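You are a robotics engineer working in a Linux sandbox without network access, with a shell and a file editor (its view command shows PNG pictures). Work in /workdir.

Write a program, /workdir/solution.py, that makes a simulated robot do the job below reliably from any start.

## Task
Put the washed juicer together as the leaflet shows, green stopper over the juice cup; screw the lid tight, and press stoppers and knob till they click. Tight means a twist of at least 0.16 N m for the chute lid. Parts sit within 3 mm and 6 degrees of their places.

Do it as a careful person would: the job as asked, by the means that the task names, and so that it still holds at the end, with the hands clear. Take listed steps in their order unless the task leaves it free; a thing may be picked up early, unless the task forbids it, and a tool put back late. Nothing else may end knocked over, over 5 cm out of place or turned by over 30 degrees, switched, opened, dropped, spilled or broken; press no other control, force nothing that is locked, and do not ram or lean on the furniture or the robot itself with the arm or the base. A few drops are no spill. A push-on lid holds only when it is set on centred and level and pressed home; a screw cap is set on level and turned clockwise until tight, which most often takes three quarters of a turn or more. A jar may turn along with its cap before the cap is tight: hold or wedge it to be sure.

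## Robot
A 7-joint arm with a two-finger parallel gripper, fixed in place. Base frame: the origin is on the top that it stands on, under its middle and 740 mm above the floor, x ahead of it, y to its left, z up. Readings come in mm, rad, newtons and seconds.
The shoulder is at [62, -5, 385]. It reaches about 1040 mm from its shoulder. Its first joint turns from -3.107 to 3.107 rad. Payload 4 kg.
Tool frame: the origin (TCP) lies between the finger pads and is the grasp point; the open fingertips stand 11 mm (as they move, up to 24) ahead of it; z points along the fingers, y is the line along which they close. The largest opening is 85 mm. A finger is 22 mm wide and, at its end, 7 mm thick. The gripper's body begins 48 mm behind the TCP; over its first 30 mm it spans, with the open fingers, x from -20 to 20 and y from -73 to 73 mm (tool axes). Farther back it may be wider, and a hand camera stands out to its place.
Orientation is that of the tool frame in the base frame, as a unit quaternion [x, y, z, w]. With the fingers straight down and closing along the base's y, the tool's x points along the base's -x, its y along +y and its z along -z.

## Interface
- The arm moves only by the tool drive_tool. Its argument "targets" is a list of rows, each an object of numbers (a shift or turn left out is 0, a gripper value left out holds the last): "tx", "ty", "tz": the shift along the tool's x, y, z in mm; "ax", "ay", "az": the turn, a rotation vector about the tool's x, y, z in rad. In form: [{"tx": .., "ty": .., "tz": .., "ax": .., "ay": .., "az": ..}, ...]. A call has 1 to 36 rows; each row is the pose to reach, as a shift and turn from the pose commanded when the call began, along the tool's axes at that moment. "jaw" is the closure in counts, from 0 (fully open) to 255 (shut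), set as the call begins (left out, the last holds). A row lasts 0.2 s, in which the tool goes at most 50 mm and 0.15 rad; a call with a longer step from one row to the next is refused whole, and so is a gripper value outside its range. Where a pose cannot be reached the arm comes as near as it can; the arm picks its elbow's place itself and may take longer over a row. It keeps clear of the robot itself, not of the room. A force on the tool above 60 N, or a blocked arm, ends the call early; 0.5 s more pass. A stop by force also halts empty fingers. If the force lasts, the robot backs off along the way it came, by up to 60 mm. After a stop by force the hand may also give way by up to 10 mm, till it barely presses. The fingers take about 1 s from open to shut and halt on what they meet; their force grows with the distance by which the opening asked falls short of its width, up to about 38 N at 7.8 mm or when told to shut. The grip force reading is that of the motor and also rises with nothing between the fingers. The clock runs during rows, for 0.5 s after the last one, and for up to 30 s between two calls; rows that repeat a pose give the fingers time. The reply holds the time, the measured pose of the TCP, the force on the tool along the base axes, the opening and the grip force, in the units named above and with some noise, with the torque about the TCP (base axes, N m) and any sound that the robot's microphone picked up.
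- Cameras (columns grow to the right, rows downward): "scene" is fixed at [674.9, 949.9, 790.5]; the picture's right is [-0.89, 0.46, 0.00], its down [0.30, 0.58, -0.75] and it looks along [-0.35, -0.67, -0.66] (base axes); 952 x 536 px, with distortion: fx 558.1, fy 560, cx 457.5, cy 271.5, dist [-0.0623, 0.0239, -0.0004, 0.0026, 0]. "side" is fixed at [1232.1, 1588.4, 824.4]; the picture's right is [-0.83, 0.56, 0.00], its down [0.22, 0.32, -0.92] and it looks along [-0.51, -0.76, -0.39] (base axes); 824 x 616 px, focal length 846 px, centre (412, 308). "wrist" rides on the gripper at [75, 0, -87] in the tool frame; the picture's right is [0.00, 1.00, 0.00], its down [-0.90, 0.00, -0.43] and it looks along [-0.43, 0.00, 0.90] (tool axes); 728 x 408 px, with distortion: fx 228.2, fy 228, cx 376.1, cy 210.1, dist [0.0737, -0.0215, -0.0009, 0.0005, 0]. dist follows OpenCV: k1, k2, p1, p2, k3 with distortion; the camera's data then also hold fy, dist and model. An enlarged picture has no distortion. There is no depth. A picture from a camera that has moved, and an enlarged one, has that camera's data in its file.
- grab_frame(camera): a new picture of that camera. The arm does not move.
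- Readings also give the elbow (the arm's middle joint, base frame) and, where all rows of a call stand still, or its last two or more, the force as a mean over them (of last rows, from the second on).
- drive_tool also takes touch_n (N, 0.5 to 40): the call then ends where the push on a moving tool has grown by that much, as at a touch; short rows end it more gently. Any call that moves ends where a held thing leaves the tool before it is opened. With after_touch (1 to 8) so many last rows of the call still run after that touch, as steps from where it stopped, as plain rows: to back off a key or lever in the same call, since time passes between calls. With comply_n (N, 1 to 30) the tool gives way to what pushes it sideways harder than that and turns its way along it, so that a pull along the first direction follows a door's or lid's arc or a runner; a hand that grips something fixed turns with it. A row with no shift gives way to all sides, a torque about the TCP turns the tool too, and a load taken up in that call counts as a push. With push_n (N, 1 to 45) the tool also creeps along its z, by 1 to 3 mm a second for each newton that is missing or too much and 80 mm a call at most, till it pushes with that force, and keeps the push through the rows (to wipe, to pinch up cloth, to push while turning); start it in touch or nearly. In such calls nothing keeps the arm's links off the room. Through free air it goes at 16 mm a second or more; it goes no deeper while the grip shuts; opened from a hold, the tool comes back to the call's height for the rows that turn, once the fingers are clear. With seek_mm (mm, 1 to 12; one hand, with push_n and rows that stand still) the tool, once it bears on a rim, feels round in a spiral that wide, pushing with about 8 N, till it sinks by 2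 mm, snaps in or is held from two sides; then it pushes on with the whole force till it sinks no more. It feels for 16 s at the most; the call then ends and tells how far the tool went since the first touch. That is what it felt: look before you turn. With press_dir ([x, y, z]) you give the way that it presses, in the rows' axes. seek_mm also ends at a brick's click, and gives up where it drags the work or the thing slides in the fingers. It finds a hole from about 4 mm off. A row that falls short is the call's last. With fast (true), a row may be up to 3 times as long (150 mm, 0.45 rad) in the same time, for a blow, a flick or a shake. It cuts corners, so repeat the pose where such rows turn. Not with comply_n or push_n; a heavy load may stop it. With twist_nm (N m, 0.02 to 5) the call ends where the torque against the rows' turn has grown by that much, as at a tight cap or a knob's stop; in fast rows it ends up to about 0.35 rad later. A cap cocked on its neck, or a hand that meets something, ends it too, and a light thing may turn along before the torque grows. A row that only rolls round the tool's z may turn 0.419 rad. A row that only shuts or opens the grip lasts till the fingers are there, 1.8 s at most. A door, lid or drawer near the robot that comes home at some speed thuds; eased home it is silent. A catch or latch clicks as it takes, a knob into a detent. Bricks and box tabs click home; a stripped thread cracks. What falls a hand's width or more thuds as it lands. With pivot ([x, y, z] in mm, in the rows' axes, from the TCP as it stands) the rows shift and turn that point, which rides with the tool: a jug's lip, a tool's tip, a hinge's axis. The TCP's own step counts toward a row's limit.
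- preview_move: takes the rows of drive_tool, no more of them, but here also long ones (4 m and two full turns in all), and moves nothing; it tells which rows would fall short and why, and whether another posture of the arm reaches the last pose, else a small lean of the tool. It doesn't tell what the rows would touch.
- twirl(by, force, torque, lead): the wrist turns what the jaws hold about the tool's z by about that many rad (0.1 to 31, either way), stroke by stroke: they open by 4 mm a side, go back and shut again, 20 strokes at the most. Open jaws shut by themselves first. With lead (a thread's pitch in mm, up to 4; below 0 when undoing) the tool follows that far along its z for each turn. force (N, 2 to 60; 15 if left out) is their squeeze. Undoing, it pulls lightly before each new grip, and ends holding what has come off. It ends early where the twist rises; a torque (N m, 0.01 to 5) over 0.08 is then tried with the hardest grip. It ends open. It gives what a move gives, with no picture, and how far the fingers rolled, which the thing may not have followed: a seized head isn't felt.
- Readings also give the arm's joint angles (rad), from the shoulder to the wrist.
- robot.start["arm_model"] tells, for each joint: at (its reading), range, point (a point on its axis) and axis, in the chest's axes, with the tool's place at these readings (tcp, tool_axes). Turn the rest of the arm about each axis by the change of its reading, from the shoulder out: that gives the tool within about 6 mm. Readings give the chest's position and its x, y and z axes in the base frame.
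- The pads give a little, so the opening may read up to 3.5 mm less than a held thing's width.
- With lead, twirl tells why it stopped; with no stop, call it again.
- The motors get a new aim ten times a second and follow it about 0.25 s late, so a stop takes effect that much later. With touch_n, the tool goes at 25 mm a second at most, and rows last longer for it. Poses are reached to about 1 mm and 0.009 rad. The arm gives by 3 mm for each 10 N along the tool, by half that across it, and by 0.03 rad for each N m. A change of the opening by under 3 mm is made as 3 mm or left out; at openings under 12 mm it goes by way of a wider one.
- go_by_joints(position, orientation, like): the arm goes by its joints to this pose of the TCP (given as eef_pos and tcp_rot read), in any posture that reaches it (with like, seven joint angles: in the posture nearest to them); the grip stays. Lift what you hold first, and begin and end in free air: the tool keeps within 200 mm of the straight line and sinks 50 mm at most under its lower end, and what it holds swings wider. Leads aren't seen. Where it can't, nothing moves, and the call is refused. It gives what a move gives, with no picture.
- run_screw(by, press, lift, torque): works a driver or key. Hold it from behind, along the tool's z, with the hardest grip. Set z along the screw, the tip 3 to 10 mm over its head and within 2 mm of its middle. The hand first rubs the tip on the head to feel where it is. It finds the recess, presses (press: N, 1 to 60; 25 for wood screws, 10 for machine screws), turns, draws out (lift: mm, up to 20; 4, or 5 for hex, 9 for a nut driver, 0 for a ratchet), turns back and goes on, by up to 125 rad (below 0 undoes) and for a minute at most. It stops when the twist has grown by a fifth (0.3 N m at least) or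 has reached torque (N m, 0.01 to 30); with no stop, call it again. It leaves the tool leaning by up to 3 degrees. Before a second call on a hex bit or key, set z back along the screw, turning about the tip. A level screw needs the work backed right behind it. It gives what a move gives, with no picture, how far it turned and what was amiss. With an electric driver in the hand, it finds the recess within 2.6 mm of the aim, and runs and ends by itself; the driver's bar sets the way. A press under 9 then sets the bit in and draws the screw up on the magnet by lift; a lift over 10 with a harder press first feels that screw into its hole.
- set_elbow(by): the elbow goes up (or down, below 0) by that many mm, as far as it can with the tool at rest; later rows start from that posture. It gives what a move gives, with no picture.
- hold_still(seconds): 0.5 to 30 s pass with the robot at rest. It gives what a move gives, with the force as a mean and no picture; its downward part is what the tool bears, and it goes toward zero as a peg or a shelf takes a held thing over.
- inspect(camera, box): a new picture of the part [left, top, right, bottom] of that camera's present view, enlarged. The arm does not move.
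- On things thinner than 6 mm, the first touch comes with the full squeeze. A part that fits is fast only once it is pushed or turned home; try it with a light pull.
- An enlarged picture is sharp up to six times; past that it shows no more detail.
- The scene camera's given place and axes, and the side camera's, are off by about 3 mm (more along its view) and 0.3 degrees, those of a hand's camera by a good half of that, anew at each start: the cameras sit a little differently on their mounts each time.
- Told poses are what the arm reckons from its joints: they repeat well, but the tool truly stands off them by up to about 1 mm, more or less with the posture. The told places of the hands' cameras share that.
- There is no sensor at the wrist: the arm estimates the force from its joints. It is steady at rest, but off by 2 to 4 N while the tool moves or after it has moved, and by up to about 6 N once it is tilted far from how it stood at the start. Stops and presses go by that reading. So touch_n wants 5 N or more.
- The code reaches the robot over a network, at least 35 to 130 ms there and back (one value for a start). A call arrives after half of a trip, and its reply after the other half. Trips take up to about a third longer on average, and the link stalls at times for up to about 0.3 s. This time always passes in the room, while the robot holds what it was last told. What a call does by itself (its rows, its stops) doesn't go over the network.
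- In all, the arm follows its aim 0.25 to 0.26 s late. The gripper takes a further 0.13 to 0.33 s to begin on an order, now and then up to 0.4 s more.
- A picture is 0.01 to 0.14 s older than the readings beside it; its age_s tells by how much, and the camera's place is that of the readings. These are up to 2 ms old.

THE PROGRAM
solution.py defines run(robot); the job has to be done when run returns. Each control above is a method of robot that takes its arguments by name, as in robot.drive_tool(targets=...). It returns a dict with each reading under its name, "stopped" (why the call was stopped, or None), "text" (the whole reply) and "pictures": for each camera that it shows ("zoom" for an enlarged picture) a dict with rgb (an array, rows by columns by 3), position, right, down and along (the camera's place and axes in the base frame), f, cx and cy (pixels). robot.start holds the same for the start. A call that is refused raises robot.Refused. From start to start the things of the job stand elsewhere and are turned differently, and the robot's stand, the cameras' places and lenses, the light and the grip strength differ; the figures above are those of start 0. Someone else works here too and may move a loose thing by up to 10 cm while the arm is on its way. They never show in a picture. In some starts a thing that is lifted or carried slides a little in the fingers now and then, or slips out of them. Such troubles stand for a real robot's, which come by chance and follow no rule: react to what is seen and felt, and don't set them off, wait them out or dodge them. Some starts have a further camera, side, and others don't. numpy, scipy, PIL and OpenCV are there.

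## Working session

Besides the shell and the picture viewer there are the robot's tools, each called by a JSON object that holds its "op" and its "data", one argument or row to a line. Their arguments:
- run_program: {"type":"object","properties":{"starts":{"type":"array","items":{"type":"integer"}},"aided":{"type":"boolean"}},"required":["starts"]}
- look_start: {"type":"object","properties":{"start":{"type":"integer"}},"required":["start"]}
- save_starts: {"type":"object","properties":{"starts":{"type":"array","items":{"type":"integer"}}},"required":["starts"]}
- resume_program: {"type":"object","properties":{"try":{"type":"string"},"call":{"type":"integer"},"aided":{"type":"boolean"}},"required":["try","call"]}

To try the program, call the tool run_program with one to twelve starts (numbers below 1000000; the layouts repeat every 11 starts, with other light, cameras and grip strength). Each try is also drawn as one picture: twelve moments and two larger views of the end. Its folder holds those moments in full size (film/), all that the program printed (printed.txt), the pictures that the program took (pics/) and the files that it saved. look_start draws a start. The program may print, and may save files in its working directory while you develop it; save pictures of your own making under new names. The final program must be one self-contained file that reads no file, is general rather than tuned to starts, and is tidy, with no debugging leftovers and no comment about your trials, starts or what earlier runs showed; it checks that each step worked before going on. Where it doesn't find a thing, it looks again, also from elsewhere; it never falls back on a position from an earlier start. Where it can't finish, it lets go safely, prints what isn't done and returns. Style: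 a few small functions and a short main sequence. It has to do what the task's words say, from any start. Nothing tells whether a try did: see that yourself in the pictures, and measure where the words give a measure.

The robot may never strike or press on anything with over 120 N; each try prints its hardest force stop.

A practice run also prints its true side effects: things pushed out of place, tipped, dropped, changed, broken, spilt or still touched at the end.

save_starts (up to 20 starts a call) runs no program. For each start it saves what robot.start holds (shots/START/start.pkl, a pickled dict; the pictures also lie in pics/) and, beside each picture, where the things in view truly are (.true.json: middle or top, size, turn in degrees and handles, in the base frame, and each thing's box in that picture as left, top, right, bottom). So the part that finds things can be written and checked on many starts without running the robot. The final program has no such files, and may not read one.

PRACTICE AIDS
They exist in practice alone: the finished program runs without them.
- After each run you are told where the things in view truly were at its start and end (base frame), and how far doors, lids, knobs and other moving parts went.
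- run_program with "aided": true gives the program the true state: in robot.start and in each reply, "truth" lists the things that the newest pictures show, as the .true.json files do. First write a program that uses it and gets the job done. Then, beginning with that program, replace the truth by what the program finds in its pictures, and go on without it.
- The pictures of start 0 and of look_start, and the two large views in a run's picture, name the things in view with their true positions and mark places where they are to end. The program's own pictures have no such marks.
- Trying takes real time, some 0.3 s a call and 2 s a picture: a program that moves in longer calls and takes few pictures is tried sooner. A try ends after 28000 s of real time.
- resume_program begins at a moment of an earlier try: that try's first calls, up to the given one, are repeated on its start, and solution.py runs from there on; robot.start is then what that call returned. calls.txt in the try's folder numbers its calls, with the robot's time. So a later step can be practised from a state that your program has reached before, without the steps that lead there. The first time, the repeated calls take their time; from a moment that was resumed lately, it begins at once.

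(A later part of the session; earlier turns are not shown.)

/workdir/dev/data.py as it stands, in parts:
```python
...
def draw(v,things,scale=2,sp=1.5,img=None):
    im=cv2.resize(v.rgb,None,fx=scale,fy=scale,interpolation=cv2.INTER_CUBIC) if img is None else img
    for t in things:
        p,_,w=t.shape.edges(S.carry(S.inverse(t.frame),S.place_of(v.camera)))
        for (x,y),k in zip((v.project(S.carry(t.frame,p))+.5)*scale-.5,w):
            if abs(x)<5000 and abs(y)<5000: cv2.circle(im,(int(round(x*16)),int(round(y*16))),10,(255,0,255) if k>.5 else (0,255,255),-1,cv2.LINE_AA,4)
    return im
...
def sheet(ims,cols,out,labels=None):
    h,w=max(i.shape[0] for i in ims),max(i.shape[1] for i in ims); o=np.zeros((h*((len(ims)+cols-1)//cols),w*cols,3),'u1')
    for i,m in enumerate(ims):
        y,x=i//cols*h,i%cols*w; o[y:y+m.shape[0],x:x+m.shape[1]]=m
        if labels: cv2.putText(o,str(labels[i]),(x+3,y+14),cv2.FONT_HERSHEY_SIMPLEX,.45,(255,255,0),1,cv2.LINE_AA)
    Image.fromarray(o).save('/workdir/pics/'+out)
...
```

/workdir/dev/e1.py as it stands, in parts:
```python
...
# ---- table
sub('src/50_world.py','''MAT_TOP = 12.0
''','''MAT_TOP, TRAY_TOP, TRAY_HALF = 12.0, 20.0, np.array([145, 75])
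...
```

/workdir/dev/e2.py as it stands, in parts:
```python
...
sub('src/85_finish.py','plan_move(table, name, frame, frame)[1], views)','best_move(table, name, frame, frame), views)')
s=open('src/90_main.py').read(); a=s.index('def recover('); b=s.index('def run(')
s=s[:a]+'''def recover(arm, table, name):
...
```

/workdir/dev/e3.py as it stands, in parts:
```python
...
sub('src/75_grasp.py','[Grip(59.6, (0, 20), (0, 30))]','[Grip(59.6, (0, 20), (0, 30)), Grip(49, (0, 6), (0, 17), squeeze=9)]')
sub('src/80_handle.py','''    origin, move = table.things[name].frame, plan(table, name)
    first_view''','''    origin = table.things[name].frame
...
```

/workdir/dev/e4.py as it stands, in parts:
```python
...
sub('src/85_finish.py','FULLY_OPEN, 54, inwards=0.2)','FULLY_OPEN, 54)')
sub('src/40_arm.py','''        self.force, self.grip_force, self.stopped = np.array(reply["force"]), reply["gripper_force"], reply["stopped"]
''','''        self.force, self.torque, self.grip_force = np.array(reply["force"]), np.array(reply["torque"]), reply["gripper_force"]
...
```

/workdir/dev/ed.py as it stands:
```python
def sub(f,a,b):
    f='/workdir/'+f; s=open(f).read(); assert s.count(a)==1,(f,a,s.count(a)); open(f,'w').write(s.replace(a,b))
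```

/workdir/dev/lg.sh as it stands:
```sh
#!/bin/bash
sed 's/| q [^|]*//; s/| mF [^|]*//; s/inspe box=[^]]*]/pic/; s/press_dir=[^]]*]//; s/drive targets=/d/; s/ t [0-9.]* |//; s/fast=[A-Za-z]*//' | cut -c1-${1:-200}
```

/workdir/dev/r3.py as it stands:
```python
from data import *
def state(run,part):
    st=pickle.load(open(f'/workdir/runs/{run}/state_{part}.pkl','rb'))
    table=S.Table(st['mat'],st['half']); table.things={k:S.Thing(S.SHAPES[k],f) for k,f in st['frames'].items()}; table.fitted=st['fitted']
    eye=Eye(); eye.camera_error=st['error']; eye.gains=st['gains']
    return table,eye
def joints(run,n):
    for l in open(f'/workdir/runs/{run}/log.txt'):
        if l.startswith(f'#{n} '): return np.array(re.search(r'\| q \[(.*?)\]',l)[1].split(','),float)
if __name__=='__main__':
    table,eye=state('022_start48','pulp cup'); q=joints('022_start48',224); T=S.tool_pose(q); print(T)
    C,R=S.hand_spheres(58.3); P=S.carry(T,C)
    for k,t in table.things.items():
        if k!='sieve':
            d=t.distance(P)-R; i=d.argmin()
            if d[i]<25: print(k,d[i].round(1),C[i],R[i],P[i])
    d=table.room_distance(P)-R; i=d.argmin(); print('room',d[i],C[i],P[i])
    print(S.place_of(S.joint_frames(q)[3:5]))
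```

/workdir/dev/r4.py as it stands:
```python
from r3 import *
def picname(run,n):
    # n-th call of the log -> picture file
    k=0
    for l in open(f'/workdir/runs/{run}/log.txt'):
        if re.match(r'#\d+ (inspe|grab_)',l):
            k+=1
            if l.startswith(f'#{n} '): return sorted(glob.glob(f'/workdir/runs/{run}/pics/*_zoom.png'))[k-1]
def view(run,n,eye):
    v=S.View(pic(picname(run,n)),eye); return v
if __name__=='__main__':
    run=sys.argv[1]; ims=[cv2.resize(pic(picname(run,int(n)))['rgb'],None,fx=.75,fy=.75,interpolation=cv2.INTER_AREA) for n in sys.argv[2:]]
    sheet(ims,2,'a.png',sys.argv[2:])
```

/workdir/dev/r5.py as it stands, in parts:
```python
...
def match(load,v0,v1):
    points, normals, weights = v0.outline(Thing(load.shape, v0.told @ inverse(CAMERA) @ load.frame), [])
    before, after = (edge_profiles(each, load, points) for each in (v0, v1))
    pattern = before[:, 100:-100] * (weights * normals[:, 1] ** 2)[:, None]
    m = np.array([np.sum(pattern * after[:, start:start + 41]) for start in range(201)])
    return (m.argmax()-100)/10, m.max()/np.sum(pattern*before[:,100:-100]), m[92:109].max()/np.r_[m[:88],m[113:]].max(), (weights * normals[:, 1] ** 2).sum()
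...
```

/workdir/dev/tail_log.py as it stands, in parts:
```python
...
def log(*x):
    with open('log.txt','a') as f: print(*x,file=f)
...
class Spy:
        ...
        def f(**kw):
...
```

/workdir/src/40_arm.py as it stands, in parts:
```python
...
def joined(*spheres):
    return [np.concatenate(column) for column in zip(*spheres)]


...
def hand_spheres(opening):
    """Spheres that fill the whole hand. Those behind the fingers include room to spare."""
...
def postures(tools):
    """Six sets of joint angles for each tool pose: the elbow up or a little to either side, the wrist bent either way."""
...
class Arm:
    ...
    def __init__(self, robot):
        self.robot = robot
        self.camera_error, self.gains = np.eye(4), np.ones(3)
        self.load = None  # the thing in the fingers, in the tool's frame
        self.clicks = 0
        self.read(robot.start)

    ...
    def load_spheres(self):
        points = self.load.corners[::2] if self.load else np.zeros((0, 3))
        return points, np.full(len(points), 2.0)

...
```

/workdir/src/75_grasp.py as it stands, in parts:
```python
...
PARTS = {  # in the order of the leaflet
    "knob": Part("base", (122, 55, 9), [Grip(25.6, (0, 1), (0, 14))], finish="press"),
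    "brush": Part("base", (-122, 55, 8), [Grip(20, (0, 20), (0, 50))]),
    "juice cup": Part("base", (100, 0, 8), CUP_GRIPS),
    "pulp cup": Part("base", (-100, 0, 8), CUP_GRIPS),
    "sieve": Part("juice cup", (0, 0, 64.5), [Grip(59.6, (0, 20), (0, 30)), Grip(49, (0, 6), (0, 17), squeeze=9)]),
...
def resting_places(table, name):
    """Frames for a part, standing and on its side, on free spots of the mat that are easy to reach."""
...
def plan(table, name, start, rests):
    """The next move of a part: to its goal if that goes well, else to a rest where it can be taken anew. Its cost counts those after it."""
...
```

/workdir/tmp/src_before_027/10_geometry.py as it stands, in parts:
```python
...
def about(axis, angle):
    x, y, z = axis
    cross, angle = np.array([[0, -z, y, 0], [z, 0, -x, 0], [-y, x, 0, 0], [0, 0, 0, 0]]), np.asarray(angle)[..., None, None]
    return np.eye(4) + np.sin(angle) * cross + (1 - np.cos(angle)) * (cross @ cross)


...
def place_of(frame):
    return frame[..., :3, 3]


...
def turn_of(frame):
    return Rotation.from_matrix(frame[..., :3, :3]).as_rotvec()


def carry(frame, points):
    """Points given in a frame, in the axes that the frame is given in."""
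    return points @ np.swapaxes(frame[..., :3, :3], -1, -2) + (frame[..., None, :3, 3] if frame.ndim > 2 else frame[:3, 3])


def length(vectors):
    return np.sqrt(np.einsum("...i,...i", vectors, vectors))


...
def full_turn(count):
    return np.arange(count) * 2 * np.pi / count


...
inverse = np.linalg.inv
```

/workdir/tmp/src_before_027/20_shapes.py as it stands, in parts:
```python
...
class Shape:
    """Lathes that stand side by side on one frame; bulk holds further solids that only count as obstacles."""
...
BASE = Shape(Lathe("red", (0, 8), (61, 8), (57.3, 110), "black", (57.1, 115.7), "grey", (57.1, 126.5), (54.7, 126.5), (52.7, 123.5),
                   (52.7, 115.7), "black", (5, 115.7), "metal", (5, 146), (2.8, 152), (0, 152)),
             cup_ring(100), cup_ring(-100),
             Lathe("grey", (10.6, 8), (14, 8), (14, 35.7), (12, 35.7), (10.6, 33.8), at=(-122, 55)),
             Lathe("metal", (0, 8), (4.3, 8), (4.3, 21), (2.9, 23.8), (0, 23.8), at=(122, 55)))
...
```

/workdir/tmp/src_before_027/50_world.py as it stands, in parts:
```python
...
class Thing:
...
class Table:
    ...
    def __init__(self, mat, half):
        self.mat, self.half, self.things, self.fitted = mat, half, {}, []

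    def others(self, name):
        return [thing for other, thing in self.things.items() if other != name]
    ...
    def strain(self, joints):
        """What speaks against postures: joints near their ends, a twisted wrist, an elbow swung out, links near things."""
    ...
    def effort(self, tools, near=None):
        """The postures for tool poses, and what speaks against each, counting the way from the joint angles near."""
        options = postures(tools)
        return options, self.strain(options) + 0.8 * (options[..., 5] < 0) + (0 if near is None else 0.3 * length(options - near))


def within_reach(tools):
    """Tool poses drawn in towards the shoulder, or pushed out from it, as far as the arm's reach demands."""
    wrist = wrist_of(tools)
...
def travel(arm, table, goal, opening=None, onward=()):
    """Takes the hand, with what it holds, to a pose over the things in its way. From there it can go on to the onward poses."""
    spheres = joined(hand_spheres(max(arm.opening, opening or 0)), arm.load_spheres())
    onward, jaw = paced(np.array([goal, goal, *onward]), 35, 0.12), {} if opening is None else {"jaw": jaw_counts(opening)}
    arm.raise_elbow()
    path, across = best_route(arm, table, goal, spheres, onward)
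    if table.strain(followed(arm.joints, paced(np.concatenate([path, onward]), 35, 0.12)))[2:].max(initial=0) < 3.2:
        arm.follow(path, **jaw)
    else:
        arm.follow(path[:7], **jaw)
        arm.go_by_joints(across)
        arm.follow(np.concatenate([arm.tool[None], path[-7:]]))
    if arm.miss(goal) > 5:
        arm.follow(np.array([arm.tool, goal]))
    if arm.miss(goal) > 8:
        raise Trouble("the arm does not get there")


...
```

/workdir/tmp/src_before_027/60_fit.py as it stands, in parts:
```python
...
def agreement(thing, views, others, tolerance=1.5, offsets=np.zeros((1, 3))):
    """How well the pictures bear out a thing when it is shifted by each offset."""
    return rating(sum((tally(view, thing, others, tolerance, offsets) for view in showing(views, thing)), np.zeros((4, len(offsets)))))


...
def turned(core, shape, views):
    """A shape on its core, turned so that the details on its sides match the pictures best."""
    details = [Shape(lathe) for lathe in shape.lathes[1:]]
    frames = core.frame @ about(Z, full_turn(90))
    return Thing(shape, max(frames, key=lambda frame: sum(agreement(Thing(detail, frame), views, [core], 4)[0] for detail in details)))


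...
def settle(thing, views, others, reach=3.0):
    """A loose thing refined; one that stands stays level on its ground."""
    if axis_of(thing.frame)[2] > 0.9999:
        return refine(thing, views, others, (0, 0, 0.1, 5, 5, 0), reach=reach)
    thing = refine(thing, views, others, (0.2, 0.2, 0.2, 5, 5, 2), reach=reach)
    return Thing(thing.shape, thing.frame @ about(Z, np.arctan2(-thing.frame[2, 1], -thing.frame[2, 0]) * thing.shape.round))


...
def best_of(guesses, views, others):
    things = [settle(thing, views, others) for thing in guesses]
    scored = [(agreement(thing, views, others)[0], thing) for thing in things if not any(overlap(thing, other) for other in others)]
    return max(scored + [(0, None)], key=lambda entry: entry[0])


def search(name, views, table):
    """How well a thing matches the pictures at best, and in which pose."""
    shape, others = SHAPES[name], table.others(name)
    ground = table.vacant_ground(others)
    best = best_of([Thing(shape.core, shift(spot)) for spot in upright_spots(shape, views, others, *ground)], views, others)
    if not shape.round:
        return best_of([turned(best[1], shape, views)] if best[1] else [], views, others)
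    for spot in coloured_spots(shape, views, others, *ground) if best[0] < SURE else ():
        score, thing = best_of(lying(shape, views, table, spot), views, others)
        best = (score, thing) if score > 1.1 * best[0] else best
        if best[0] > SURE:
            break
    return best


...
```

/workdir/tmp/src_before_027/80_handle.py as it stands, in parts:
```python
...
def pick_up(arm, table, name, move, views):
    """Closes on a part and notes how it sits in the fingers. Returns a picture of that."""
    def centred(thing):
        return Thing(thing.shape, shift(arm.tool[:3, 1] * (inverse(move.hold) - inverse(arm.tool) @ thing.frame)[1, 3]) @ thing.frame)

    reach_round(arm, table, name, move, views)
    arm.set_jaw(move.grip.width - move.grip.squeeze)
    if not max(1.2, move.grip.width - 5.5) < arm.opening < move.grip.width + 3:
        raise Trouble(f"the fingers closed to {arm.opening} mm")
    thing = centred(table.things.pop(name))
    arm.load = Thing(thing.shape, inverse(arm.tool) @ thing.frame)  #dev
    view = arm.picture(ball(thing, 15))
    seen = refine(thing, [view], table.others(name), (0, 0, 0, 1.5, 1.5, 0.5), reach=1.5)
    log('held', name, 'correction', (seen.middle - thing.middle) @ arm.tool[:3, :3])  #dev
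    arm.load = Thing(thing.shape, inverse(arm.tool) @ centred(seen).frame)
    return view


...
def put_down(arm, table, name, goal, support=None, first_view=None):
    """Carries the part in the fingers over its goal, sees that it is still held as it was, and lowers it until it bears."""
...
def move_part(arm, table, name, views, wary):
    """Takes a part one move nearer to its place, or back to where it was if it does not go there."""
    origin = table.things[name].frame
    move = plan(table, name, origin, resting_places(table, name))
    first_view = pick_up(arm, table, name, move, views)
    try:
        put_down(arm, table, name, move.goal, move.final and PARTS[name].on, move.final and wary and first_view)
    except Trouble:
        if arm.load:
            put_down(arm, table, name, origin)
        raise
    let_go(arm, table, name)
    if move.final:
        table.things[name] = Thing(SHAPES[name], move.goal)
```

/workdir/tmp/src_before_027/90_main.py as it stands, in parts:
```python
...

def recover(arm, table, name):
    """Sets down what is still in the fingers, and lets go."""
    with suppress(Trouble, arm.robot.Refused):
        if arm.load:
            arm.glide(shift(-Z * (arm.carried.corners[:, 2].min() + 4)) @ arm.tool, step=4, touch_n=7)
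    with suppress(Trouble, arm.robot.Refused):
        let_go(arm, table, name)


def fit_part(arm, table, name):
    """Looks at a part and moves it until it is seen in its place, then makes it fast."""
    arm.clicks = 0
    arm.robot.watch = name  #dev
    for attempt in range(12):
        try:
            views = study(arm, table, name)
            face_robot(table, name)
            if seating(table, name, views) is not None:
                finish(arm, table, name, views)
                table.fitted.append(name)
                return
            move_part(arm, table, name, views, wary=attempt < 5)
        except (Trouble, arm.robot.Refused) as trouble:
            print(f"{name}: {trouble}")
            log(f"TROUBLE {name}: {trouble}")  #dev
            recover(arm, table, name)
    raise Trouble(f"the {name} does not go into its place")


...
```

```bash
cd /workdir/dev && cat > s13.py <<'E'
from r4 import *
from multiprocessing import Pool
def one(f):
    cv2.setNumThreads(1); run=f.split('/')[-2]; table,eye=state(run,'survey'); base=table.things['base']
    ns=[int(l.split()[0][1:]) for l in open(f) if re.match(r'#\d+ inspe',l)][:14]; vs=[view(run,n,eye) for n in ns]
    if S.carry(S.inverse(base.frame),S.SHOULDER)[1]<0: base=S.Thing(S.BASE,base.frame@S.about(S.Z,np.pi))
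    core=S.Thing(S.BASE.core,base.frame); out=[]
    for views in (vs[:10],vs[10:],vs):
        out.append(np.array([[S.agreement(S.Thing(S.Shape(l),base.frame@S.about(S.Z,a)),views,[core],tol)[0] for l in S.BASE.lathes[3:]] for tol in (4,1.5) for a in (0,np.pi)]).ravel())
    return f'{run} '+' '.join(str(o) for o in out[:2])
if __name__=='__main__':
    with Pool(2) as p:
        for o in p.imap(one,sorted(glob.glob('/workdir/runs/02[1236]_start*/log.txt'))): print(o,flush=True)
E
export OMP_NUM_THREADS=1 OPENBLAS_NUM_THREADS=1; timeout 570 python3 s13.py
```

```text
021_start33 [0.55 0.47 0.15 0.08 0.48 0.4  0.08 0.02] [0.58 0.5  0.12 0.05 0.51 0.43 0.05 0.01]
021_start34 [0.54 0.46 0.14 0.06 0.49 0.38 0.08 0.03] [0.62 0.5  0.14 0.06 0.56 0.44 0.07 0.01]
021_start42 [0.59 0.5  0.12 0.08 0.5  0.4  0.06 0.04] [0.59 0.43 0.13 0.06 0.49 0.29 0.06 0.03]
021_start43 [0.51 0.41 0.11 0.09 0.45 0.35 0.05 0.04] [0.6  0.44 0.14 0.05 0.52 0.36 0.08 0.02]
022_start13 [0.55 0.45 0.15 0.07 0.45 0.38 0.07 0.02] [0.59 0.49 0.12 0.05 0.51 0.42 0.06 0.01]
022_start45 [0.52 0.47 0.14 0.05 0.44 0.4  0.07 0.01] [0.61 0.48 0.13 0.05 0.53 0.41 0.07 0.01]
022_start47 [0.55 0.46 0.14 0.08 0.47 0.4  0.07 0.03] [0.63 0.5  0.13 0.06 0.56 0.43 0.07 0.02]
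022_start48 [0.51 0.42 0.14 0.11 0.45 0.35 0.05 0.04] [0.62 0.44 0.16 0.06 0.52 0.37 0.08 0.02]
022_start51 [0.54 0.38 0.14 0.09 0.49 0.31 0.07 0.04] [0.6  0.44 0.14 0.05 0.53 0.36 0.08 0.01]
022_start53 [0.56 0.44 0.14 0.07 0.49 0.35 0.07 0.02] [0.57 0.46 0.13 0.04 0.51 0.4  0.07 0.01]
023_start58 [0.67 0.5  0.17 0.07 0.58 0.42 0.08 0.03] [0.61 0.49 0.14 0.05 0.54 0.44 0.07 0.01]
023_start59 [0.54 0.43 0.14 0.1  0.48 0.37 0.05 0.03] [0.61 0.46 0.14 0.06 0.54 0.39 0.08 0.02]
023_start60 [0.53 0.42 0.13 0.1  0.48 0.35 0.05 0.04] [0.58 0.48 0.12 0.05 0.5  0.42 0.06 0.01]
023_start61 [0.52 0.4  0.14 0.08 0.48 0.33 0.06 0.04] [0.61 0.48 0.16 0.06 0.55 0.41 0.09 0.02]
023_start63 [0.54 0.49 0.15 0.07 0.46 0.42 0.07 0.02] [0.55 0.41 0.14 0.01 0.4  0.26 0.08 0.  ]
026_start65 [0.55 0.42 0.15 0.1  0.49 0.36 0.06 0.04] [0.61 0.46 0.2  0.06 0.54 0.41 0.11 0.02]
026_start66 [0.53 0.43 0.14 0.06 0.46 0.35 0.07 0.02] [0.55 0.4  0.16 0.03 0.46 0.29 0.08 0.  ]
026_start67 [0.55 0.44 0.14 0.06 0.49 0.35 0.08 0.03] [0.6  0.46 0.14 0.05 0.54 0.4  0.07 0.01]
026_start68 [0.54 0.43 0.12 0.07 0.49 0.38 0.05 0.02] [0.58 0.46 0.15 0.05 0.53 0.4  0.07 0.01]
026_start71 [0.55 0.41 0.26 0.29 0.49 0.35 0.12 0.1 ] [0.55 0.45 0.31 0.34 0.43 0.26 0.16 0.15]
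026_start73 [0.49 0.41 0.13 0.07 0.43 0.35 0.06 0.03] [0.58 0.43 0.17 0.06 0.5  0.37 0.09 0.02]
026_start74 [0.54 0.46 0.21 0.25 0.47 0.37 0.1  0.11] [0.6  0.47 0.25 0.21 0.53 0.41 0.11 0.06]
026_start75 [0.51 0.4  0.11 0.08 0.46 0.34 0.05 0.03] [0.59 0.48 0.15 0.05 0.53 0.43 0.07 0.01]
```

```bash
cd /workdir/dev && python3 - <<'E'
from ed import sub
sub('src/60_fit.py','''    """A shape on its core, turned so that the details on its sides match the pictures best."""
    details = [Shape(lathe) for lathe in shape.lathes[1:]]
    frames = core.frame @ about(Z, full_turn(90))
    return Thing(shape, max(frames, key=lambda frame: sum(agreement(Thing(detail, frame), views, [core], 4)[0] for detail in details)))
''','''    """A shape on its core, turned so that the details on its sides match the pictures best, and the same the other way round."""
    details = [Shape(lathe) for lathe in shape.lathes[1:]]
    frames = core.frame @ about(Z, full_turn(150))
    best = max(frames, key=lambda frame: sum(agreement(Thing(detail, frame), views, [core], 4)[0] for detail in details))
    return [Thing(shape, best), Thing(shape, best @ about(Z, np.pi))]
''')
sub('src/60_fit.py','''best_of([turned(best[1], shape, views)] if best[1] else [], views, others)''','''best_of(turned(best[1], shape, views) if best[1] else [], views, others)''')
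E
cat > s13.py <<'E'
from r4 import *
from multiprocessing import Pool
import time
def one(f):
    cv2.setNumThreads(1); run=f.split('/')[-2]; table,eye=state(run,'survey'); base=table.things['base']; drum=table.things['drum']
    ns=[int(l.split()[0][1:]) for l in open(f) if re.match(r'#\d+ inspe',l)][:14]; vs=[view(run,n,eye) for n in ns]
    if S.carry(S.inverse(base.frame),S.SHOULDER)[1]<0: base=S.Thing(S.BASE,base.frame@S.about(S.Z,np.pi))
    out=[]; t0=time.process_time()
    for t,name in ((base,'base'),(drum,'drum')):
        err=eye.camera_error
        if name=='base': eye.camera_error=np.eye(4)
        views=vs[:10] if name=='base' else vs
        core=S.settle(S.Thing(t.shape.core,t.frame),views,[])
        fits=[S.settle(g,views,[]) for g in S.turned(core,t.shape,views)]
        out.append([(int(round(np.degrees(S.turn_of(S.inverse(t.frame)@g.frame)[2]))),float(S.agreement(g,views,[])[0].round(3))) for g in fits]); eye.camera_error=err
    return f'{run} {out} {time.process_time()-t0:.0f}s'
if __name__=='__main__':
    with Pool(2) as p:
        for o in p.imap(one,sorted(glob.glob('/workdir/runs/02[36]_start*/log.txt'))): print(o,flush=True)
E
export OMP_NUM_THREADS=1 OPENBLAS_NUM_THREADS=1; timeout 570 python3 s13.py
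```

```text
023_start58 [[(0, 0.693), (180, 0.654)], [(0, 0.743), (180, 0.661)]] 24s
023_start59 [[(0, 0.723), (180, 0.645)], [(0, 0.722), (180, 0.629)]] 24s
023_start60 [[(0, 0.657), (-180, 0.616)], [(0, 0.686), (-180, 0.6)]] 21s
023_start61 [[(0, 0.662), (180, 0.628)], [(0, 0.727), (-180, 0.641)]] 21s
023_start63 [[(0, 0.678), (180, 0.605)], [(0, 0.795), (180, 0.719)]] 22s
026_start65 [[(0, 0.66), (180, 0.595)], [(0, 0.744), (-180, 0.66)]] 23s
026_start66 [[(0, 0.679), (-180, 0.623)], [(0, 0.728), (180, 0.647)]] 22s
026_start67 [[(0, 0.679), (-180, 0.632)], [(0, 0.787), (-180, 0.707)]] 25s
026_start68 [[(0, 0.698), (-180, 0.645)], [(0, 0.733), (180, 0.631)]] 21s
026_start71 [[(0, 0.68), (-180, 0.649)], [(0, 0.734), (-180, 0.631)]] 23s
026_start73 [[(0, 0.624), (180, 0.585)], [(0, 0.728), (-180, 0.656)]] 23s
026_start74 [[(0, 0.665), (180, 0.629)], [(0, 0.747), (-180, 0.665)]] 23s
026_start75 [[(0, 0.678), (180, 0.647)], [(0, 0.733), (180, 0.635)]] 22s
```

```bash
cd /workdir/dev && cat > s14.py <<'E'
from r4 import *
run='026_start71'; table,eye=state(run,'survey'); base=table.things['base']; f=f'/workdir/runs/{run}/log.txt'
ns=[int(l.split()[0][1:]) for l in open(f) if re.match(r'#\d+ inspe',l)][:14]; vs=[view(run,n,eye) for n in ns]
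eye.camera_error=np.eye(4); table.things={}
s,t=S.search('base',vs[:10],table); print(s,t.frame,base.frame)
ft=S.full_turn; S.full_turn=lambda n: ft(90 if n==150 else n); tu=S.turned; S.turned=lambda *a: tu(*a)[:1]
s,u=S.search('base',vs[:10],table); print(s,u.frame)
sheet([cv2.resize(draw(v,[t],1),None,fx=.8,fy=.8) for v in vs[10:12]],2,'a.png')
E
export OMP_NUM_THREADS=1 OPENBLAS_NUM_THREADS=1; timeout 570 python3 s14.py
```

```text
0.680466391043264 [[  0.    -1.     0.   350.21]
 [  1.     0.     0.   148.89]
 [  0.     0.     1.    12.  ]
 [  0.     0.     0.     1.  ]] [[ -0.     1.     0.   351.45]
 [ -1.    -0.     0.   147.51]
 [  0.     0.     1.    12.  ]
 [  0.     0.     0.     1.  ]]
0.6490484787631169 [[ -0.     1.     0.   350.21]
 [ -1.    -0.     0.   148.93]
 [  0.     0.     1.    12.  ]
 [  0.     0.     0.     1.  ]]
```

View /workdir/pics/a.png

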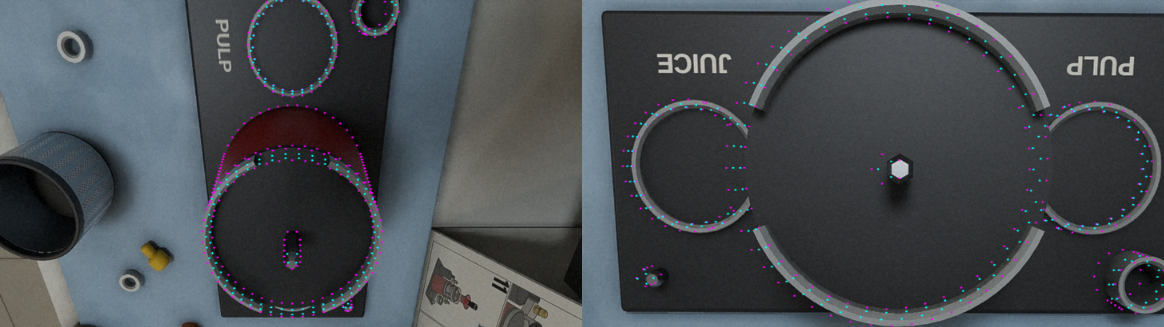

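```bash
cd /workdir/dev && python3 - <<'E'
from ed import sub
sub('src/50_world.py','''        self.mat, self.half, self.things, self.fitted = mat, half, {}, []
''','''        self.mat, self.half, self.things, self.fitted = mat, half, {}, []
        self.heading, self.mishaps = np.eye(4), []  # the tool pose last made for, and those at which something went wrong
''')
sub('src/50_world.py','''        options = postures(tools)
        return options, self.strain(options) + 0.8 * (options[..., 5] < 0) + (0 if near is None else 0.3 * length(options - near))
''','''        options = postures(tools)
        cost = self.strain(options) + 0.8 * (options[..., 5] < 0) + (0 if near is None else 0.3 * length(options - near))
        for mishap in self.mishaps:
            cost += 1.5 * (length(place_of(tools) - place_of(mishap)) < 130) * (np.sum(tools[:, :3, :3] * mishap[:3, :3], (1, 2)) > 2.8)
        return options, cost
''')
sub('src/50_world.py','''    spheres = joined(hand_spheres(max(arm.opening, opening or 0)), arm.load_spheres())
''','''    table.heading, spheres = goal, joined(hand_spheres(max(arm.opening, opening or 0)), arm.load_spheres())
''')
sub('src/40_arm.py','''        self.load = None  # the thing in the fingers, in the tool's frame
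''','''        self.load, self.origin = None, None  # the thing in the fingers, in the tool's frame, and the frame that it was taken from
''')
sub('src/80_handle.py','''    arm.load = Thing(thing.shape, inverse(arm.tool) @ centred(seen).frame)
''','''    arm.load, arm.origin = Thing(thing.shape, inverse(arm.tool) @ centred(seen).frame), thing.frame
''')
sub('src/80_handle.py','''    """Takes a part one move nearer to its place, or back to where it was if it does not go there."""
    origin = table.things[name].frame
    move = plan(table, name, origin, resting_places(table, name))
    first_view = pick_up(arm, table, name, move, views)
    try:
        put_down(arm, table, name, move.goal, move.final and PARTS[name].on, move.final and wary and first_view)
    except Trouble:
        if arm.load:
            put_down(arm, table, name, origin)
        raise
''','''    """Takes a part one move nearer to its place."""
    move = plan(table, name, table.things[name].frame, resting_places(table, name))
    first_view = pick_up(arm, table, name, move, views)
    put_down(arm, table, name, move.goal, move.final and PARTS[name].on, move.final and wary and first_view)
''')
sub('src/90_main.py','''    """Sets down what is still in the fingers, and lets go."""
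    with suppress(Trouble, arm.robot.Refused):
''','''    """Takes what is still in the fingers back to where it came from, lowers it till it bears, and lets go."""
    with suppress(Trouble, arm.robot.Refused):
        if arm.load:
            put_down(arm, table, name, arm.origin)
    with suppress(Trouble, arm.robot.Refused):
''')
sub('src/90_main.py','''            recover(arm, table, name)
''','''            table.mishaps.append(table.heading)
            recover(arm, table, name)
''')
sub('src/90_main.py','''    arm.clicks = 0
''','''    arm.clicks, table.mishaps = 0, []
''')
E
cd ..; sed -n '/===== drum/,/===== yellow/p' runs/026_start67/log.txt | dev/lg.sh 210 | grep -v "touch_n=10 p.*| $" | cut -c1-210 | head -150
```

```text
===== drum
#247 d6  p [161.1, -253.9, 195.9] | F [2.6, -2.3, 1.2] | T [0.22, 0.05, -0.28] | w 70.7 | gf 0.0 | 
#248 pic  TRUE [14.0, -217.0, 40.0] tilt 0 yaw -84.0
#249 d10  p [-89.4, -266.5, 225.0] | F [0.4, -1.0, 2.3] | T [0.01, 0.21, -0.1] | w 70.7 | gf 0.1 | 
#250 pic  TRUE [14.0, -217.0, 40.0] tilt 0 yaw -84.0
study drum [0.72] [  13.76 -217.04   39.5 ] [0. 0. 1.]
plan drum 10 3.0
#251 d11  jaw=200 p [41.8, -260.6, 118.6] | F [1.0, -2.1, 2.5] | T [0.2, 0.14, -0.03] | w 18.4 | gf 0.1 | 
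#252 pic  TRUE [14.0, -217.0, 40.0] tilt 0 yaw -84.0
doubtful [] []
#253 pic  TRUE [14.0, -217.0, 40.0] tilt 0 yaw -84.0
before drum 0.67 0.67 [0. 0. 0.] [  13.76 -217.04   39.5 ] [0. 0. 1.]
#257 d4 touch_n=9 p [49.4, -251.6, 60.9] | F [1.3, -0.8, 1.9] | T [0.05, 0.17, -0.07] | w 18.4 | gf 0.1 | 
#261 d1 jaw=255 p [49.4, -251.7, 60.6] | F [0.7, 0.1, 1.7] | T [-0.24, 0.05, -0.17] | w 4.3 | gf 28.7 | 
#262 pic  TRUE [13.0, -218.0, 40.0] tilt 1 yaw -83.0 true-believed in tool [ 1.03 -0.04 -0.71] tilt 0.0
held drum correction [ 0.86  0.15 -0.2 ]
#263 d3  p [49.5, -250.7, 108.6] | F [2.6, 3.7, -8.4] | T [-0.91, -0.1, -0.38] | w 5.1 | gf 30.2 | 
route -17.1
#264 d17  p [335.2, -218.8, 214.2] | F [1.4, -1.0, 0.1] | T [0.03, 0.07, -0.16] | w 4.3 | gf 29.6 | 
#265 pic  TRUE [300.0, -253.0, 191.0] tilt 6 yaw 1.0 true-believed in tool [ 3.08 -0.28  1.14] tilt 1.6
aim base [ 0.22  0.19 -0.06]
#266 pic  TRUE [300.0, -253.0, 191.0] tilt 6 yaw 1.0 true-believed in tool [ 3.08 -0.28  1.14] tilt 1.6
kept load_06
slid? 3.0 0.49
#267 d3  p [334.9, -218.9, 264.6] | F [1.8, -0.5, -2.1] | T [0.11, 0.05, -0.04] | w 4.3 | gf 28.8 | 
#268 d15  p [50.5, -252.2, 179.8] | F [2.3, -0.8, 1.5] | T [-0.07, 0.19, 0.07] | w 4.3 | gf 29.4 | 
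#271 d27 touch_n=7 p [50.5, -252.5, 139.1] | F [1.8, -4.0, -2.0] | T [0.08, 0.27, 0.11] | w 4.3 | gf 29.6 | stopped in row 7 TOUCH | 
down off [ 0.44 -1.55 78.53]
down off [-0.06  1.25  8.23]
down off [-0.16  0.95  7.13]
down off [1.04 0.45 5.53]
down off [-1.16 -0.15  5.83]
down off [0.04 0.85 4.33]
down off [ 0.04 -1.65  4.23]
TROUBLE drum: it slid in the fingers
#286 d6 touch_n=7 p [49.6, -252.8, 64.1] | F [1.3, 0.6, -2.1] | T [-0.26, 0.0, -0.07] | w 4.1 | gf 29.2 | stopped in row 3 TOUCH | 
#287 d1 jaw=210 p [49.7, -252.1, 63.8] | F [2.0, 0.0, 1.4] | T [-0.3, 0.33, -0.12] | w 14.9 | gf 0.0 | 
#288 d4 p [42.4, -260.0, 123.3] | F [2.5, 1.0, -1.0] | T [-0.13, 0.24, -0.16] | w 14.9 | gf 0.1 | 
#289 d9  p [87.4, -247.4, 245.7] | F [1.8, -0.7, 0.9] | T [0.07, 0.11, -0.18] | w 14.9 | gf 0.1 | 
#290 pic  TRUE [13.0, -219.0, 40.0] tilt 0 yaw -83.0
#291 d13  p [-62.9, -217.6, 247.0] | F [3.2, 0.2, 0.8] | T [-0.09, 0.46, -0.13] | w 14.9 | gf 0.1 | 
#292 pic  TRUE [13.0, -219.0, 40.0] tilt 0 yaw -83.0
study drum [0.74] [  13.04 -219.24   38.77] [-0.01  0.    1.  ]
plan drum 10 3.0
#293 d7  jaw=200 p [41.0, -262.4, 119.3] | F [1.5, -1.4, 1.9] | T [0.14, 0.27, 0.01] | w 18.1 | gf 0.0 | 
#294 pic  TRUE [13.0, -219.0, 40.0] tilt 0 yaw -83.0
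doubtful [] []
#295 pic  TRUE [13.0, -219.0, 40.0] tilt 0 yaw -83.0
before drum 0.63 0.62 [ 0. -1.  0.] [  13.04 -219.24   39.78] [-0.01  0.    1.  ]
#297 d4 touch_n=9 p [48.9, -254.0, 61.0] | F [3.0, 0.6, 2.6] | T [-0.22, 0.4, 0.01] | w 18.1 | gf 0.1 | 
#299 d1 jaw=255 p [49.1, -254.0, 61.0] | F [3.1, 0.7, 2.1] | T [-0.35, 0.38, 0.03] | w 4.3 | gf 28.8 | 
#300 pic  TRUE [12.0, -221.0, 40.0] tilt 1 yaw -81.0 true-believed in tool [ 1.85 -0.2  -0.6 ] tilt 0.3
held drum correction [ 1.17  0.3  -0.26]
#301 d3  p [49.3, -254.4, 111.8] | F [2.7, 0.7, -1.1] | T [-0.17, 0.27, -0.2] | w 4.3 | gf 29.1 | 
route -14.9
#302 d17  p [334.1, -218.3, 214.2] | F [1.1, 0.5, 0.7] | T [-0.11, -0.09, -0.12] | w 4.3 | gf 29.7 | 
#303 pic  TRUE [297.0, -252.0, 192.0] tilt 5 yaw 1.0 true-believed in tool [1.43 0.23 0.89] tilt 0.1
aim base [ 0.4   0.1  -0.04]
#304 pic  TRUE [298.0, -252.0, 192.0] tilt 5 yaw 1.0 true-believed in tool [ 2.12 -0.48  0.75] tilt 0.1
kept load_07
slid? 2.2 0.62
#305 d3  p [334.8, -218.3, 264.6] | F [0.3, -1.3, -1.6] | T [0.26, -0.09, -0.17] | w 4.3 | gf 28.9 | 
#306 d15  p [49.4, -252.9, 180.0] | F [0.8, 0.5, 1.2] | T [-0.27, -0.03, -0.17] | w 4.3 | gf 29.2 | 
#309 d27 touch_n=7 p [50.0, -253.7, 147.0] | F [0.0, -1.3, -0.1] | T [0.11, -0.11, -0.15] | w 4.3 | gf 28.8 | stopped in row 6 TOUCH | 
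down off [ 0.15 -0.77 86.02]
down off [-0.45 -2.47 72.32]
down off [ 1.55  1.33 26.22]
down off [ 0.25 -4.37 30.12]
down off [-0.65 -4.17 30.12]
down off [ 1.25 -3.47 30.52]
down off [ 0.25 -3.97 30.02]
TROUBLE drum: it does not go in
#327 d13 touch_n=7 p [49.9, -257.2, 90.6] | F [1.0, -2.9, 0.1] | T [-0.04, 0.13, 0.06] | w 4.9 | gf 29.7 | stopped in row 2 TOUCH | 
#328 d1 jaw=207 p [50.1, -254.9, 90.9] | F [0.0, -1.2, 1.6] | T [0.16, -0.02, -0.08] | w 15.9 | gf 0.0 | 
#329 d4 p [43.0, -265.1, 149.2] | F [1.9, 0.2, 0.3] | T [-0.13, 0.25, -0.17] | w 15.9 | gf 0.1 | 
#330 d12  p [87.7, -224.2, 273.9] | F [-0.2, -1.3, -0.4] | T [0.3, 0.05, -0.23] | w 15.9 | gf 0.0 | 
#331 pic  TRUE [23.0, -216.0, 40.0] tilt 0 yaw -86.0
#332 d14  p [-66.9, -203.0, 272.7] | F [3.2, -0.5, 2.3] | T [0.08, 0.54, -0.08] | w 15.9 | gf 0.0 | 
#333 pic  TRUE [23.0, -216.0, 40.0] tilt 0 yaw -86.0
study drum [0.18] [  11.03 -218.69   70.84] [ 0.05  0.03 -1.  ]
#334 d5  p [-97.0, -247.1, 405.4] | F [1.0, -0.1, -0.6] | T [-0.02, 0.11, -0.15] | w 15.9 | gf 0.0 | 
#335 pic  TRUE [23.0, -216.0, 40.0] tilt 0 yaw -86.0
#336 d5  p [43.4, -386.7, 399.3] | F [2.7, 0.0, 2.8] | T [-0.01, 0.24, -0.09] | w 15.9 | gf 0.0 | 
#337 pic  TRUE [23.0, -216.0, 40.0] tilt 0 yaw -86.0
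#338 d5  p [144.8, -236.9, 400.0] | F [0.2, -2.2, -0.1] | T [0.21, -0.04, -0.11] | w 15.9 | gf 0.0 | 
#339 pic  TRUE [23.0, -216.0, 40.0] tilt 0 yaw -86.0
#340 d5  p [247.0, -387.3, 399.8] | F [-0.4, 0.0, 0.7] | T [-0.13, -0.01, 0.05] | w 15.9 | gf 0.0 | 
#341 pic  TRUE [23.0, -216.0, 40.0] tilt 0 yaw -86.0
TROUBLE drum: it is not where I last saw it
#342 d4 p [260.4, -398.5, 457.6] | F [0.5, 0.7, 1.8] | T [-0.02, -0.12, -0.17] | w 15.9 | gf 0.1 | 
#343 d8  p [158.5, -167.7, 203.5] | F [1.8, -3.2, -0.6] | T [0.4, 0.12, -0.34] | w 15.9 | gf 0.0 | 
#344 pic  TRUE [23.0, -216.0, 40.0] tilt 0 yaw -86.0
#345 d13  p [-78.9, -265.0, 225.1] | F [1.3, -0.7, 1.2] | T [-0.08, 0.36, 0.01] | w 15.9 | gf 0.0 | 
#346 pic  TRUE [23.0, -216.0, 40.0] tilt 0 yaw -86.0
study drum [0.72] [  23.09 -215.89   39.5 ] [0. 0. 1.]
plan drum 10 3.1
#347 d11  jaw=200 p [49.6, -261.5, 119.8] | F [1.4, 0.4, 1.7] | T [-0.1, 0.16, 0.01] | w 18.9 | gf 0.0 | 
#348 pic  TRUE [23.0, -216.0, 40.0] tilt 0 yaw -86.0
doubtful [] []
#349 pic  TRUE [23.0, -216.0, 40.0] tilt 0 yaw -86.0
before drum 0.67 0.67 [0. 0. 0.] [  23.09 -215.89   39.5 ] [0. 0. 1.]
#352 d4 touch_n=9 p [57.6, -251.3, 60.8] | F [0.3, -2.4, 1.8] | T [0.3, 0.0, 0.02] | w 18.9 | gf 0.0 | 
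#355 d1 jaw=255 p [56.9, -252.9, 61.0] | F [1.9, 0.4, 1.6] | T [-0.35, 0.1, 0.0] | w 4.3 | gf 28.6 | 
#356 pic  TRUE [22.0, -218.0, 40.0] tilt 1 yaw -84.0 true-believed in tool [ 2.11 -0.2  -0.93] tilt 0.0
held drum correction [ 0.05 -0.4  -0.02]
#357 d3  p [57.7, -251.4, 109.5] | F [2.3, 3.0, -7.3] | T [-0.74, -0.28, -0.38] | w 5.7 | gf 30.1 | 
route -18.2
#358 d30  p [347.0, -225.3, 224.6] | F [17.0, -6.0, 17.0] | T [-0.78, 0.06, 0.75] | w 8.9 | gf 32.0 | 
#359 d2  p [341.2, -220.7, 220.1] | F [22.7, -7.7, 26.2] | T [-0.9, -0.12, 0.91] | w 12.7 | gf 31.6 | 
#360 d3  p [326.9, -219.1, 255.3] | F [0.6, 0.6, -2.1] | T [-0.08, 0.0, -0.2] | w 6.5 | gf 31.5 | 
#361 set_e by=200 p [326.5, -219.3, 254.9] | F [2.9, 0.5, -0.9] | T [-0.05, 0.22, 0.04] | w 6.5 | gf 31.6 | out of reach, approached as far as the arm can row 1 | 
#362 d15  p [57.0, -252.2, 179.9] | F [2.6, -0.5, 1.3] | T [-0.05, 0.24, 0.03] | w 6.5 | gf 31.6 | 
#366 d27 touch_n=7 p [57.6, -253.4, 89.4] | F [1.7, -0.2, -0.9] | T [0.08, 0.19, -0.08] | w 6.5 | gf 31.3 | stopped in row 20 TOUCH | 
down off [ 0.84 -0.86 28.41]
down off [-0.46 -0.76 23.11]
down off [-0.26 -1.26 23.11]
down off [ 1.54 -1.16 22.81]
down off [-1.76 -1.36 23.11]
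down off [ 0.64 -0.56 22.51]
down off [-0.56 -1.26 22.41]
TROUBLE drum: it does not go in
#385 d11 touch_n=7 p [55.7, -254.1, 83.8] | F [1.8, 0.3, 3.3] | T [0.11, 0.49, -0.02] | w 6.5 | gf 31.3 | stopped in row 3 TOUCH | 
#386 d1 jaw=203 p [55.2, -254.4, 83.6] | F [1.7, -0.4, 2.3] | T [-0.01, 0.24, 0.01] | w 16.7 | gf 0.1 | 
#387 d4 p [48.6, -261.6, 142.3] | F [0.9, -1.1, 0.0] | T [0.19, 0.1, -0.18] | w 16.7 | gf 0.0 | 
#388 d12  p [98.8, -217.4, 266.2] | F [-0.3, 1.0, -1.8] | T [-0.19, -0.01, -0.13] | w 16.7 | gf 0.0 | 
#389 pic  TRUE [10.0, -238.0, 40.0] tilt 0 yaw -52.0
#390 d14  p [-58.5, -197.3, 265.1] | F [3.3, -1.8, 0.5] | T [0.31, 0.48, -0.01] | w 16.7 | gf 0.1 | 
#391 pic  TRUE [10.0, -238.0, 40.0] tilt 0 yaw -52.0
study drum [0.19] [  26.19 -231.45   63.77] [-0.01  0.01  1.  ]
#392 d5  p [-96.5, -246.9, 405.6] | F [0.0, 1.1, -0.3] | T [-0.19, -0.06, -0.16] | w 16.7 | gf 0.0 | 
#393 pic  TRUE [10.0, -238.0, 40.0] tilt 0 yaw -52.0
#394 d5  p [44.2, -386.8, 398.8] | F [-1.8, 0.9, 1.7] | T [-0.23, -0.31, -0.13] | w 16.7 | gf 0.1 | 
#395 pic  TRUE [10.0, -238.0, 40.0] tilt 0 yaw -52.0
#396 d5  p [143.9, -236.8, 401.1] | F [0.0, 0.2, -0.6] | T [-0.08, -0.12, 0.04] | w 16.7 | gf 0.1 | 
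#397 pic  TRUE [10.0, -238.0, 40.0] tilt 0 yaw -52.0
#398 d5  p [246.8, -387.3, 399.7] | F [1.4, -1.0, 0.8] | T [0.1, 0.2, -0.19] | w 16.7 | gf 0.2 | 
#399 pic  TRUE [10.0, -238.0, 40.0] tilt 0 yaw -52.0
TROUBLE drum: it is not where I last saw it
#400 d4 p [261.0, -398.9, 456.9] | F [0.9, -0.9, -0.2] | T [0.07, 0.05, -0.21] | w 16.7 | gf 0.0 | 
#401 d7  p [156.3, -275.5, 196.4] | F [1.6, -0.1, -0.2] | T [0.01, 0.09, -0.12] | w 16.7 | gf 0.0 | 
#402 pic  TRUE [10.0, -238.0, 40.0] tilt 0 yaw -52.0
#403 d9  p [-78.9, -275.6, 234.7] | F [0.8, -0.6, 1.2] | T [0.0, 0.15, -0.09] | w 16.7 | gf 0.0 | 
#404 pic  TRUE [10.0, -238.0, 40.0] tilt 0 yaw -52.0
study drum [0.72] [   9.52 -238.08   39.5 ] [0. 0. 1.]
plan drum 10 2.5
#405 d12  jaw=200 p [-21.2, -285.3, 174.2] | F [0.1, 0.2, -0.3] | T [-0.18, 0.03, -0.08] | w 16.7 | gf 0.0 | 
#406 d7  jaw=200 p [3.6, -287.4, 124.6] | F [0.7, 0.8, 1.2] | T [-0.11, -0.04, -0.07] | w 16.7 | gf 0.1 | 
#407 pic  TRUE [10.0, -238.0, 40.0] tilt 0 yaw -52.0
doubtful [] []
#408 pic  TRUE [10.0, -238.0, 40.0] tilt 0 yaw -52.0
```

```bash
cd /workdir/dev && export OMP_NUM_THREADS=1 OPENBLAS_NUM_THREADS=1; python3 r4.py 026_start67 248 250 252 335 339 265; sed -n '/===== drum/,/===== yellow/p' ../runs/022_start45/log.txt | ./lg.sh 210 | grep -v "touch_n=10 p.*| $" | cut -c1-210 | head -40
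```

```text
===== drum
#298 previ targets=29 every row is in reach 
#299 d7  p [206.1, -188.2, 203.4] | F [1.8, 0.9, -0.2] | T [-0.06, 0.25, -0.12] | w 69.9 | gf 0.0 | 
#300 pic  TRUE [69.0, -238.0, 40.0] tilt 0 yaw -83.0
#301 previ targets=29 every row is in reach 
#302 d13  p [-32.4, -287.9, 226.2] | F [-1.6, 0.7, -0.1] | T [0.18, -0.22, -0.23] | w 69.9 | gf 0.0 | 
#303 pic  TRUE [69.0, -238.0, 40.0] tilt 0 yaw -83.0
study drum [0.71] [  69.37 -238.61   39.5 ] [0. 0. 1.]
plan drum [(2.9, True)]
#304 previ targets=31 every row is in reach 
#305 d9  jaw=200 p [76.8, -288.2, 121.5] | F [-1.9, 0.9, 0.6] | T [0.03, -0.22, -0.03] | w 18.1 | gf 0.0 | 
#306 pic  TRUE [69.0, -238.0, 40.0] tilt 0 yaw -83.0
doubtful [] []
#307 pic  TRUE [69.0, -238.0, 40.0] tilt 0 yaw -83.0
before drum 0.68 0.68 [0. 0. 0.] [  69.37 -238.61   39.5 ] [0. 0. 1.]
#309 d4 touch_n=9 p [74.9, -288.0, 61.3] | F [-1.5, 1.3, 3.6] | T [0.0, -0.07, -0.09] | w 17.8 | gf 0.0 | 
#312 d1 jaw=255 p [75.7, -288.6, 61.2] | F [-0.8, 1.1, 0.0] | T [-0.11, -0.11, -0.08] | w 3.7 | gf 28.1 | 
#313 pic  TRUE [69.0, -239.0, 40.0] tilt 0 yaw -82.0 true-believed in tool [ 0.26  0.44 -0.5 ] tilt 0.0
held drum correction [-0.11 -0.83  0.22]
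#314 d3  p [75.9, -288.6, 111.8] | F [-1.4, -0.1, -2.5] | T [-0.08, -0.21, -0.12] | w 3.7 | gf 28.1 | 
#315 previ targets=30 every row is in reach 
#316 d26  p [347.2, -252.2, 215.8] | F [-1.6, 0.5, -0.1] | T [-0.02, -0.24, -0.16] | w 3.7 | gf 28.2 | 
#317 pic  TRUE [298.0, -252.0, 194.0] tilt 1 yaw 0.0 true-believed in tool [ 0.11 -0.39 -0.16] tilt 0.3
aim base [-0.11 -0.48 -0.01]
#318 pic  TRUE [298.0, -252.0, 194.0] tilt 1 yaw 0.0 true-believed in tool [ 0.11 -0.39 -0.16] tilt 0.3
kept load_07
slid? 0.0 5.83
#320 d7 touch_n=7 p [347.0, -252.7, 176.4] | F [-2.4, -0.4, 1.0] | T [0.14, -0.16, -0.09] | w 3.7 | gf 28.5 | stopped in row 7 TOUCH | 
down off [ 0.17  0.03 -0.72]
#321 d1 jaw=212 p [346.8, -253.8, 176.3] | F [-2.5, 0.1, 0.7] | T [0.12, -0.27, 0.0] | w 14.1 | gf 0.1 | 
#322 d4 p [346.9, -252.5, 236.7] | F [-0.2, -1.6, -1.0] | T [0.31, 0.04, -0.19] | w 14.1 | gf 0.1 | 
#323 previ targets=29 every row is in reach 
#324 d6  p [332.2, -174.7, 355.6] | F [1.5, 0.4, -0.6] | T [0.03, 0.28, -0.17] | w 14.1 | gf 0.1 | 
#325 pic  TRUE [297.0, -253.0, 155.0] tilt 0 yaw 0.0
#326 previ targets=29 every row is in reach 
#327 d10  p [259.8, -258.1, 370.0] | F [-2.1, -0.7, 0.1] | T [0.27, -0.31, -0.21] | w 14.1 | gf 0.0 | 
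#328 pic  TRUE [297.0, -253.0, 155.0] tilt 0 yaw 0.0
study drum [0.61] [ 297.53 -253.35  155.2 ] [0. 0. 1.]
measured drum [0.53 0.53 0.53 0.53] [ 0.16 -1.08 -0.59] [ 0.27 -0.05 -0.  ] tilt 0.3
STATE drum call 328 cpu 164
```

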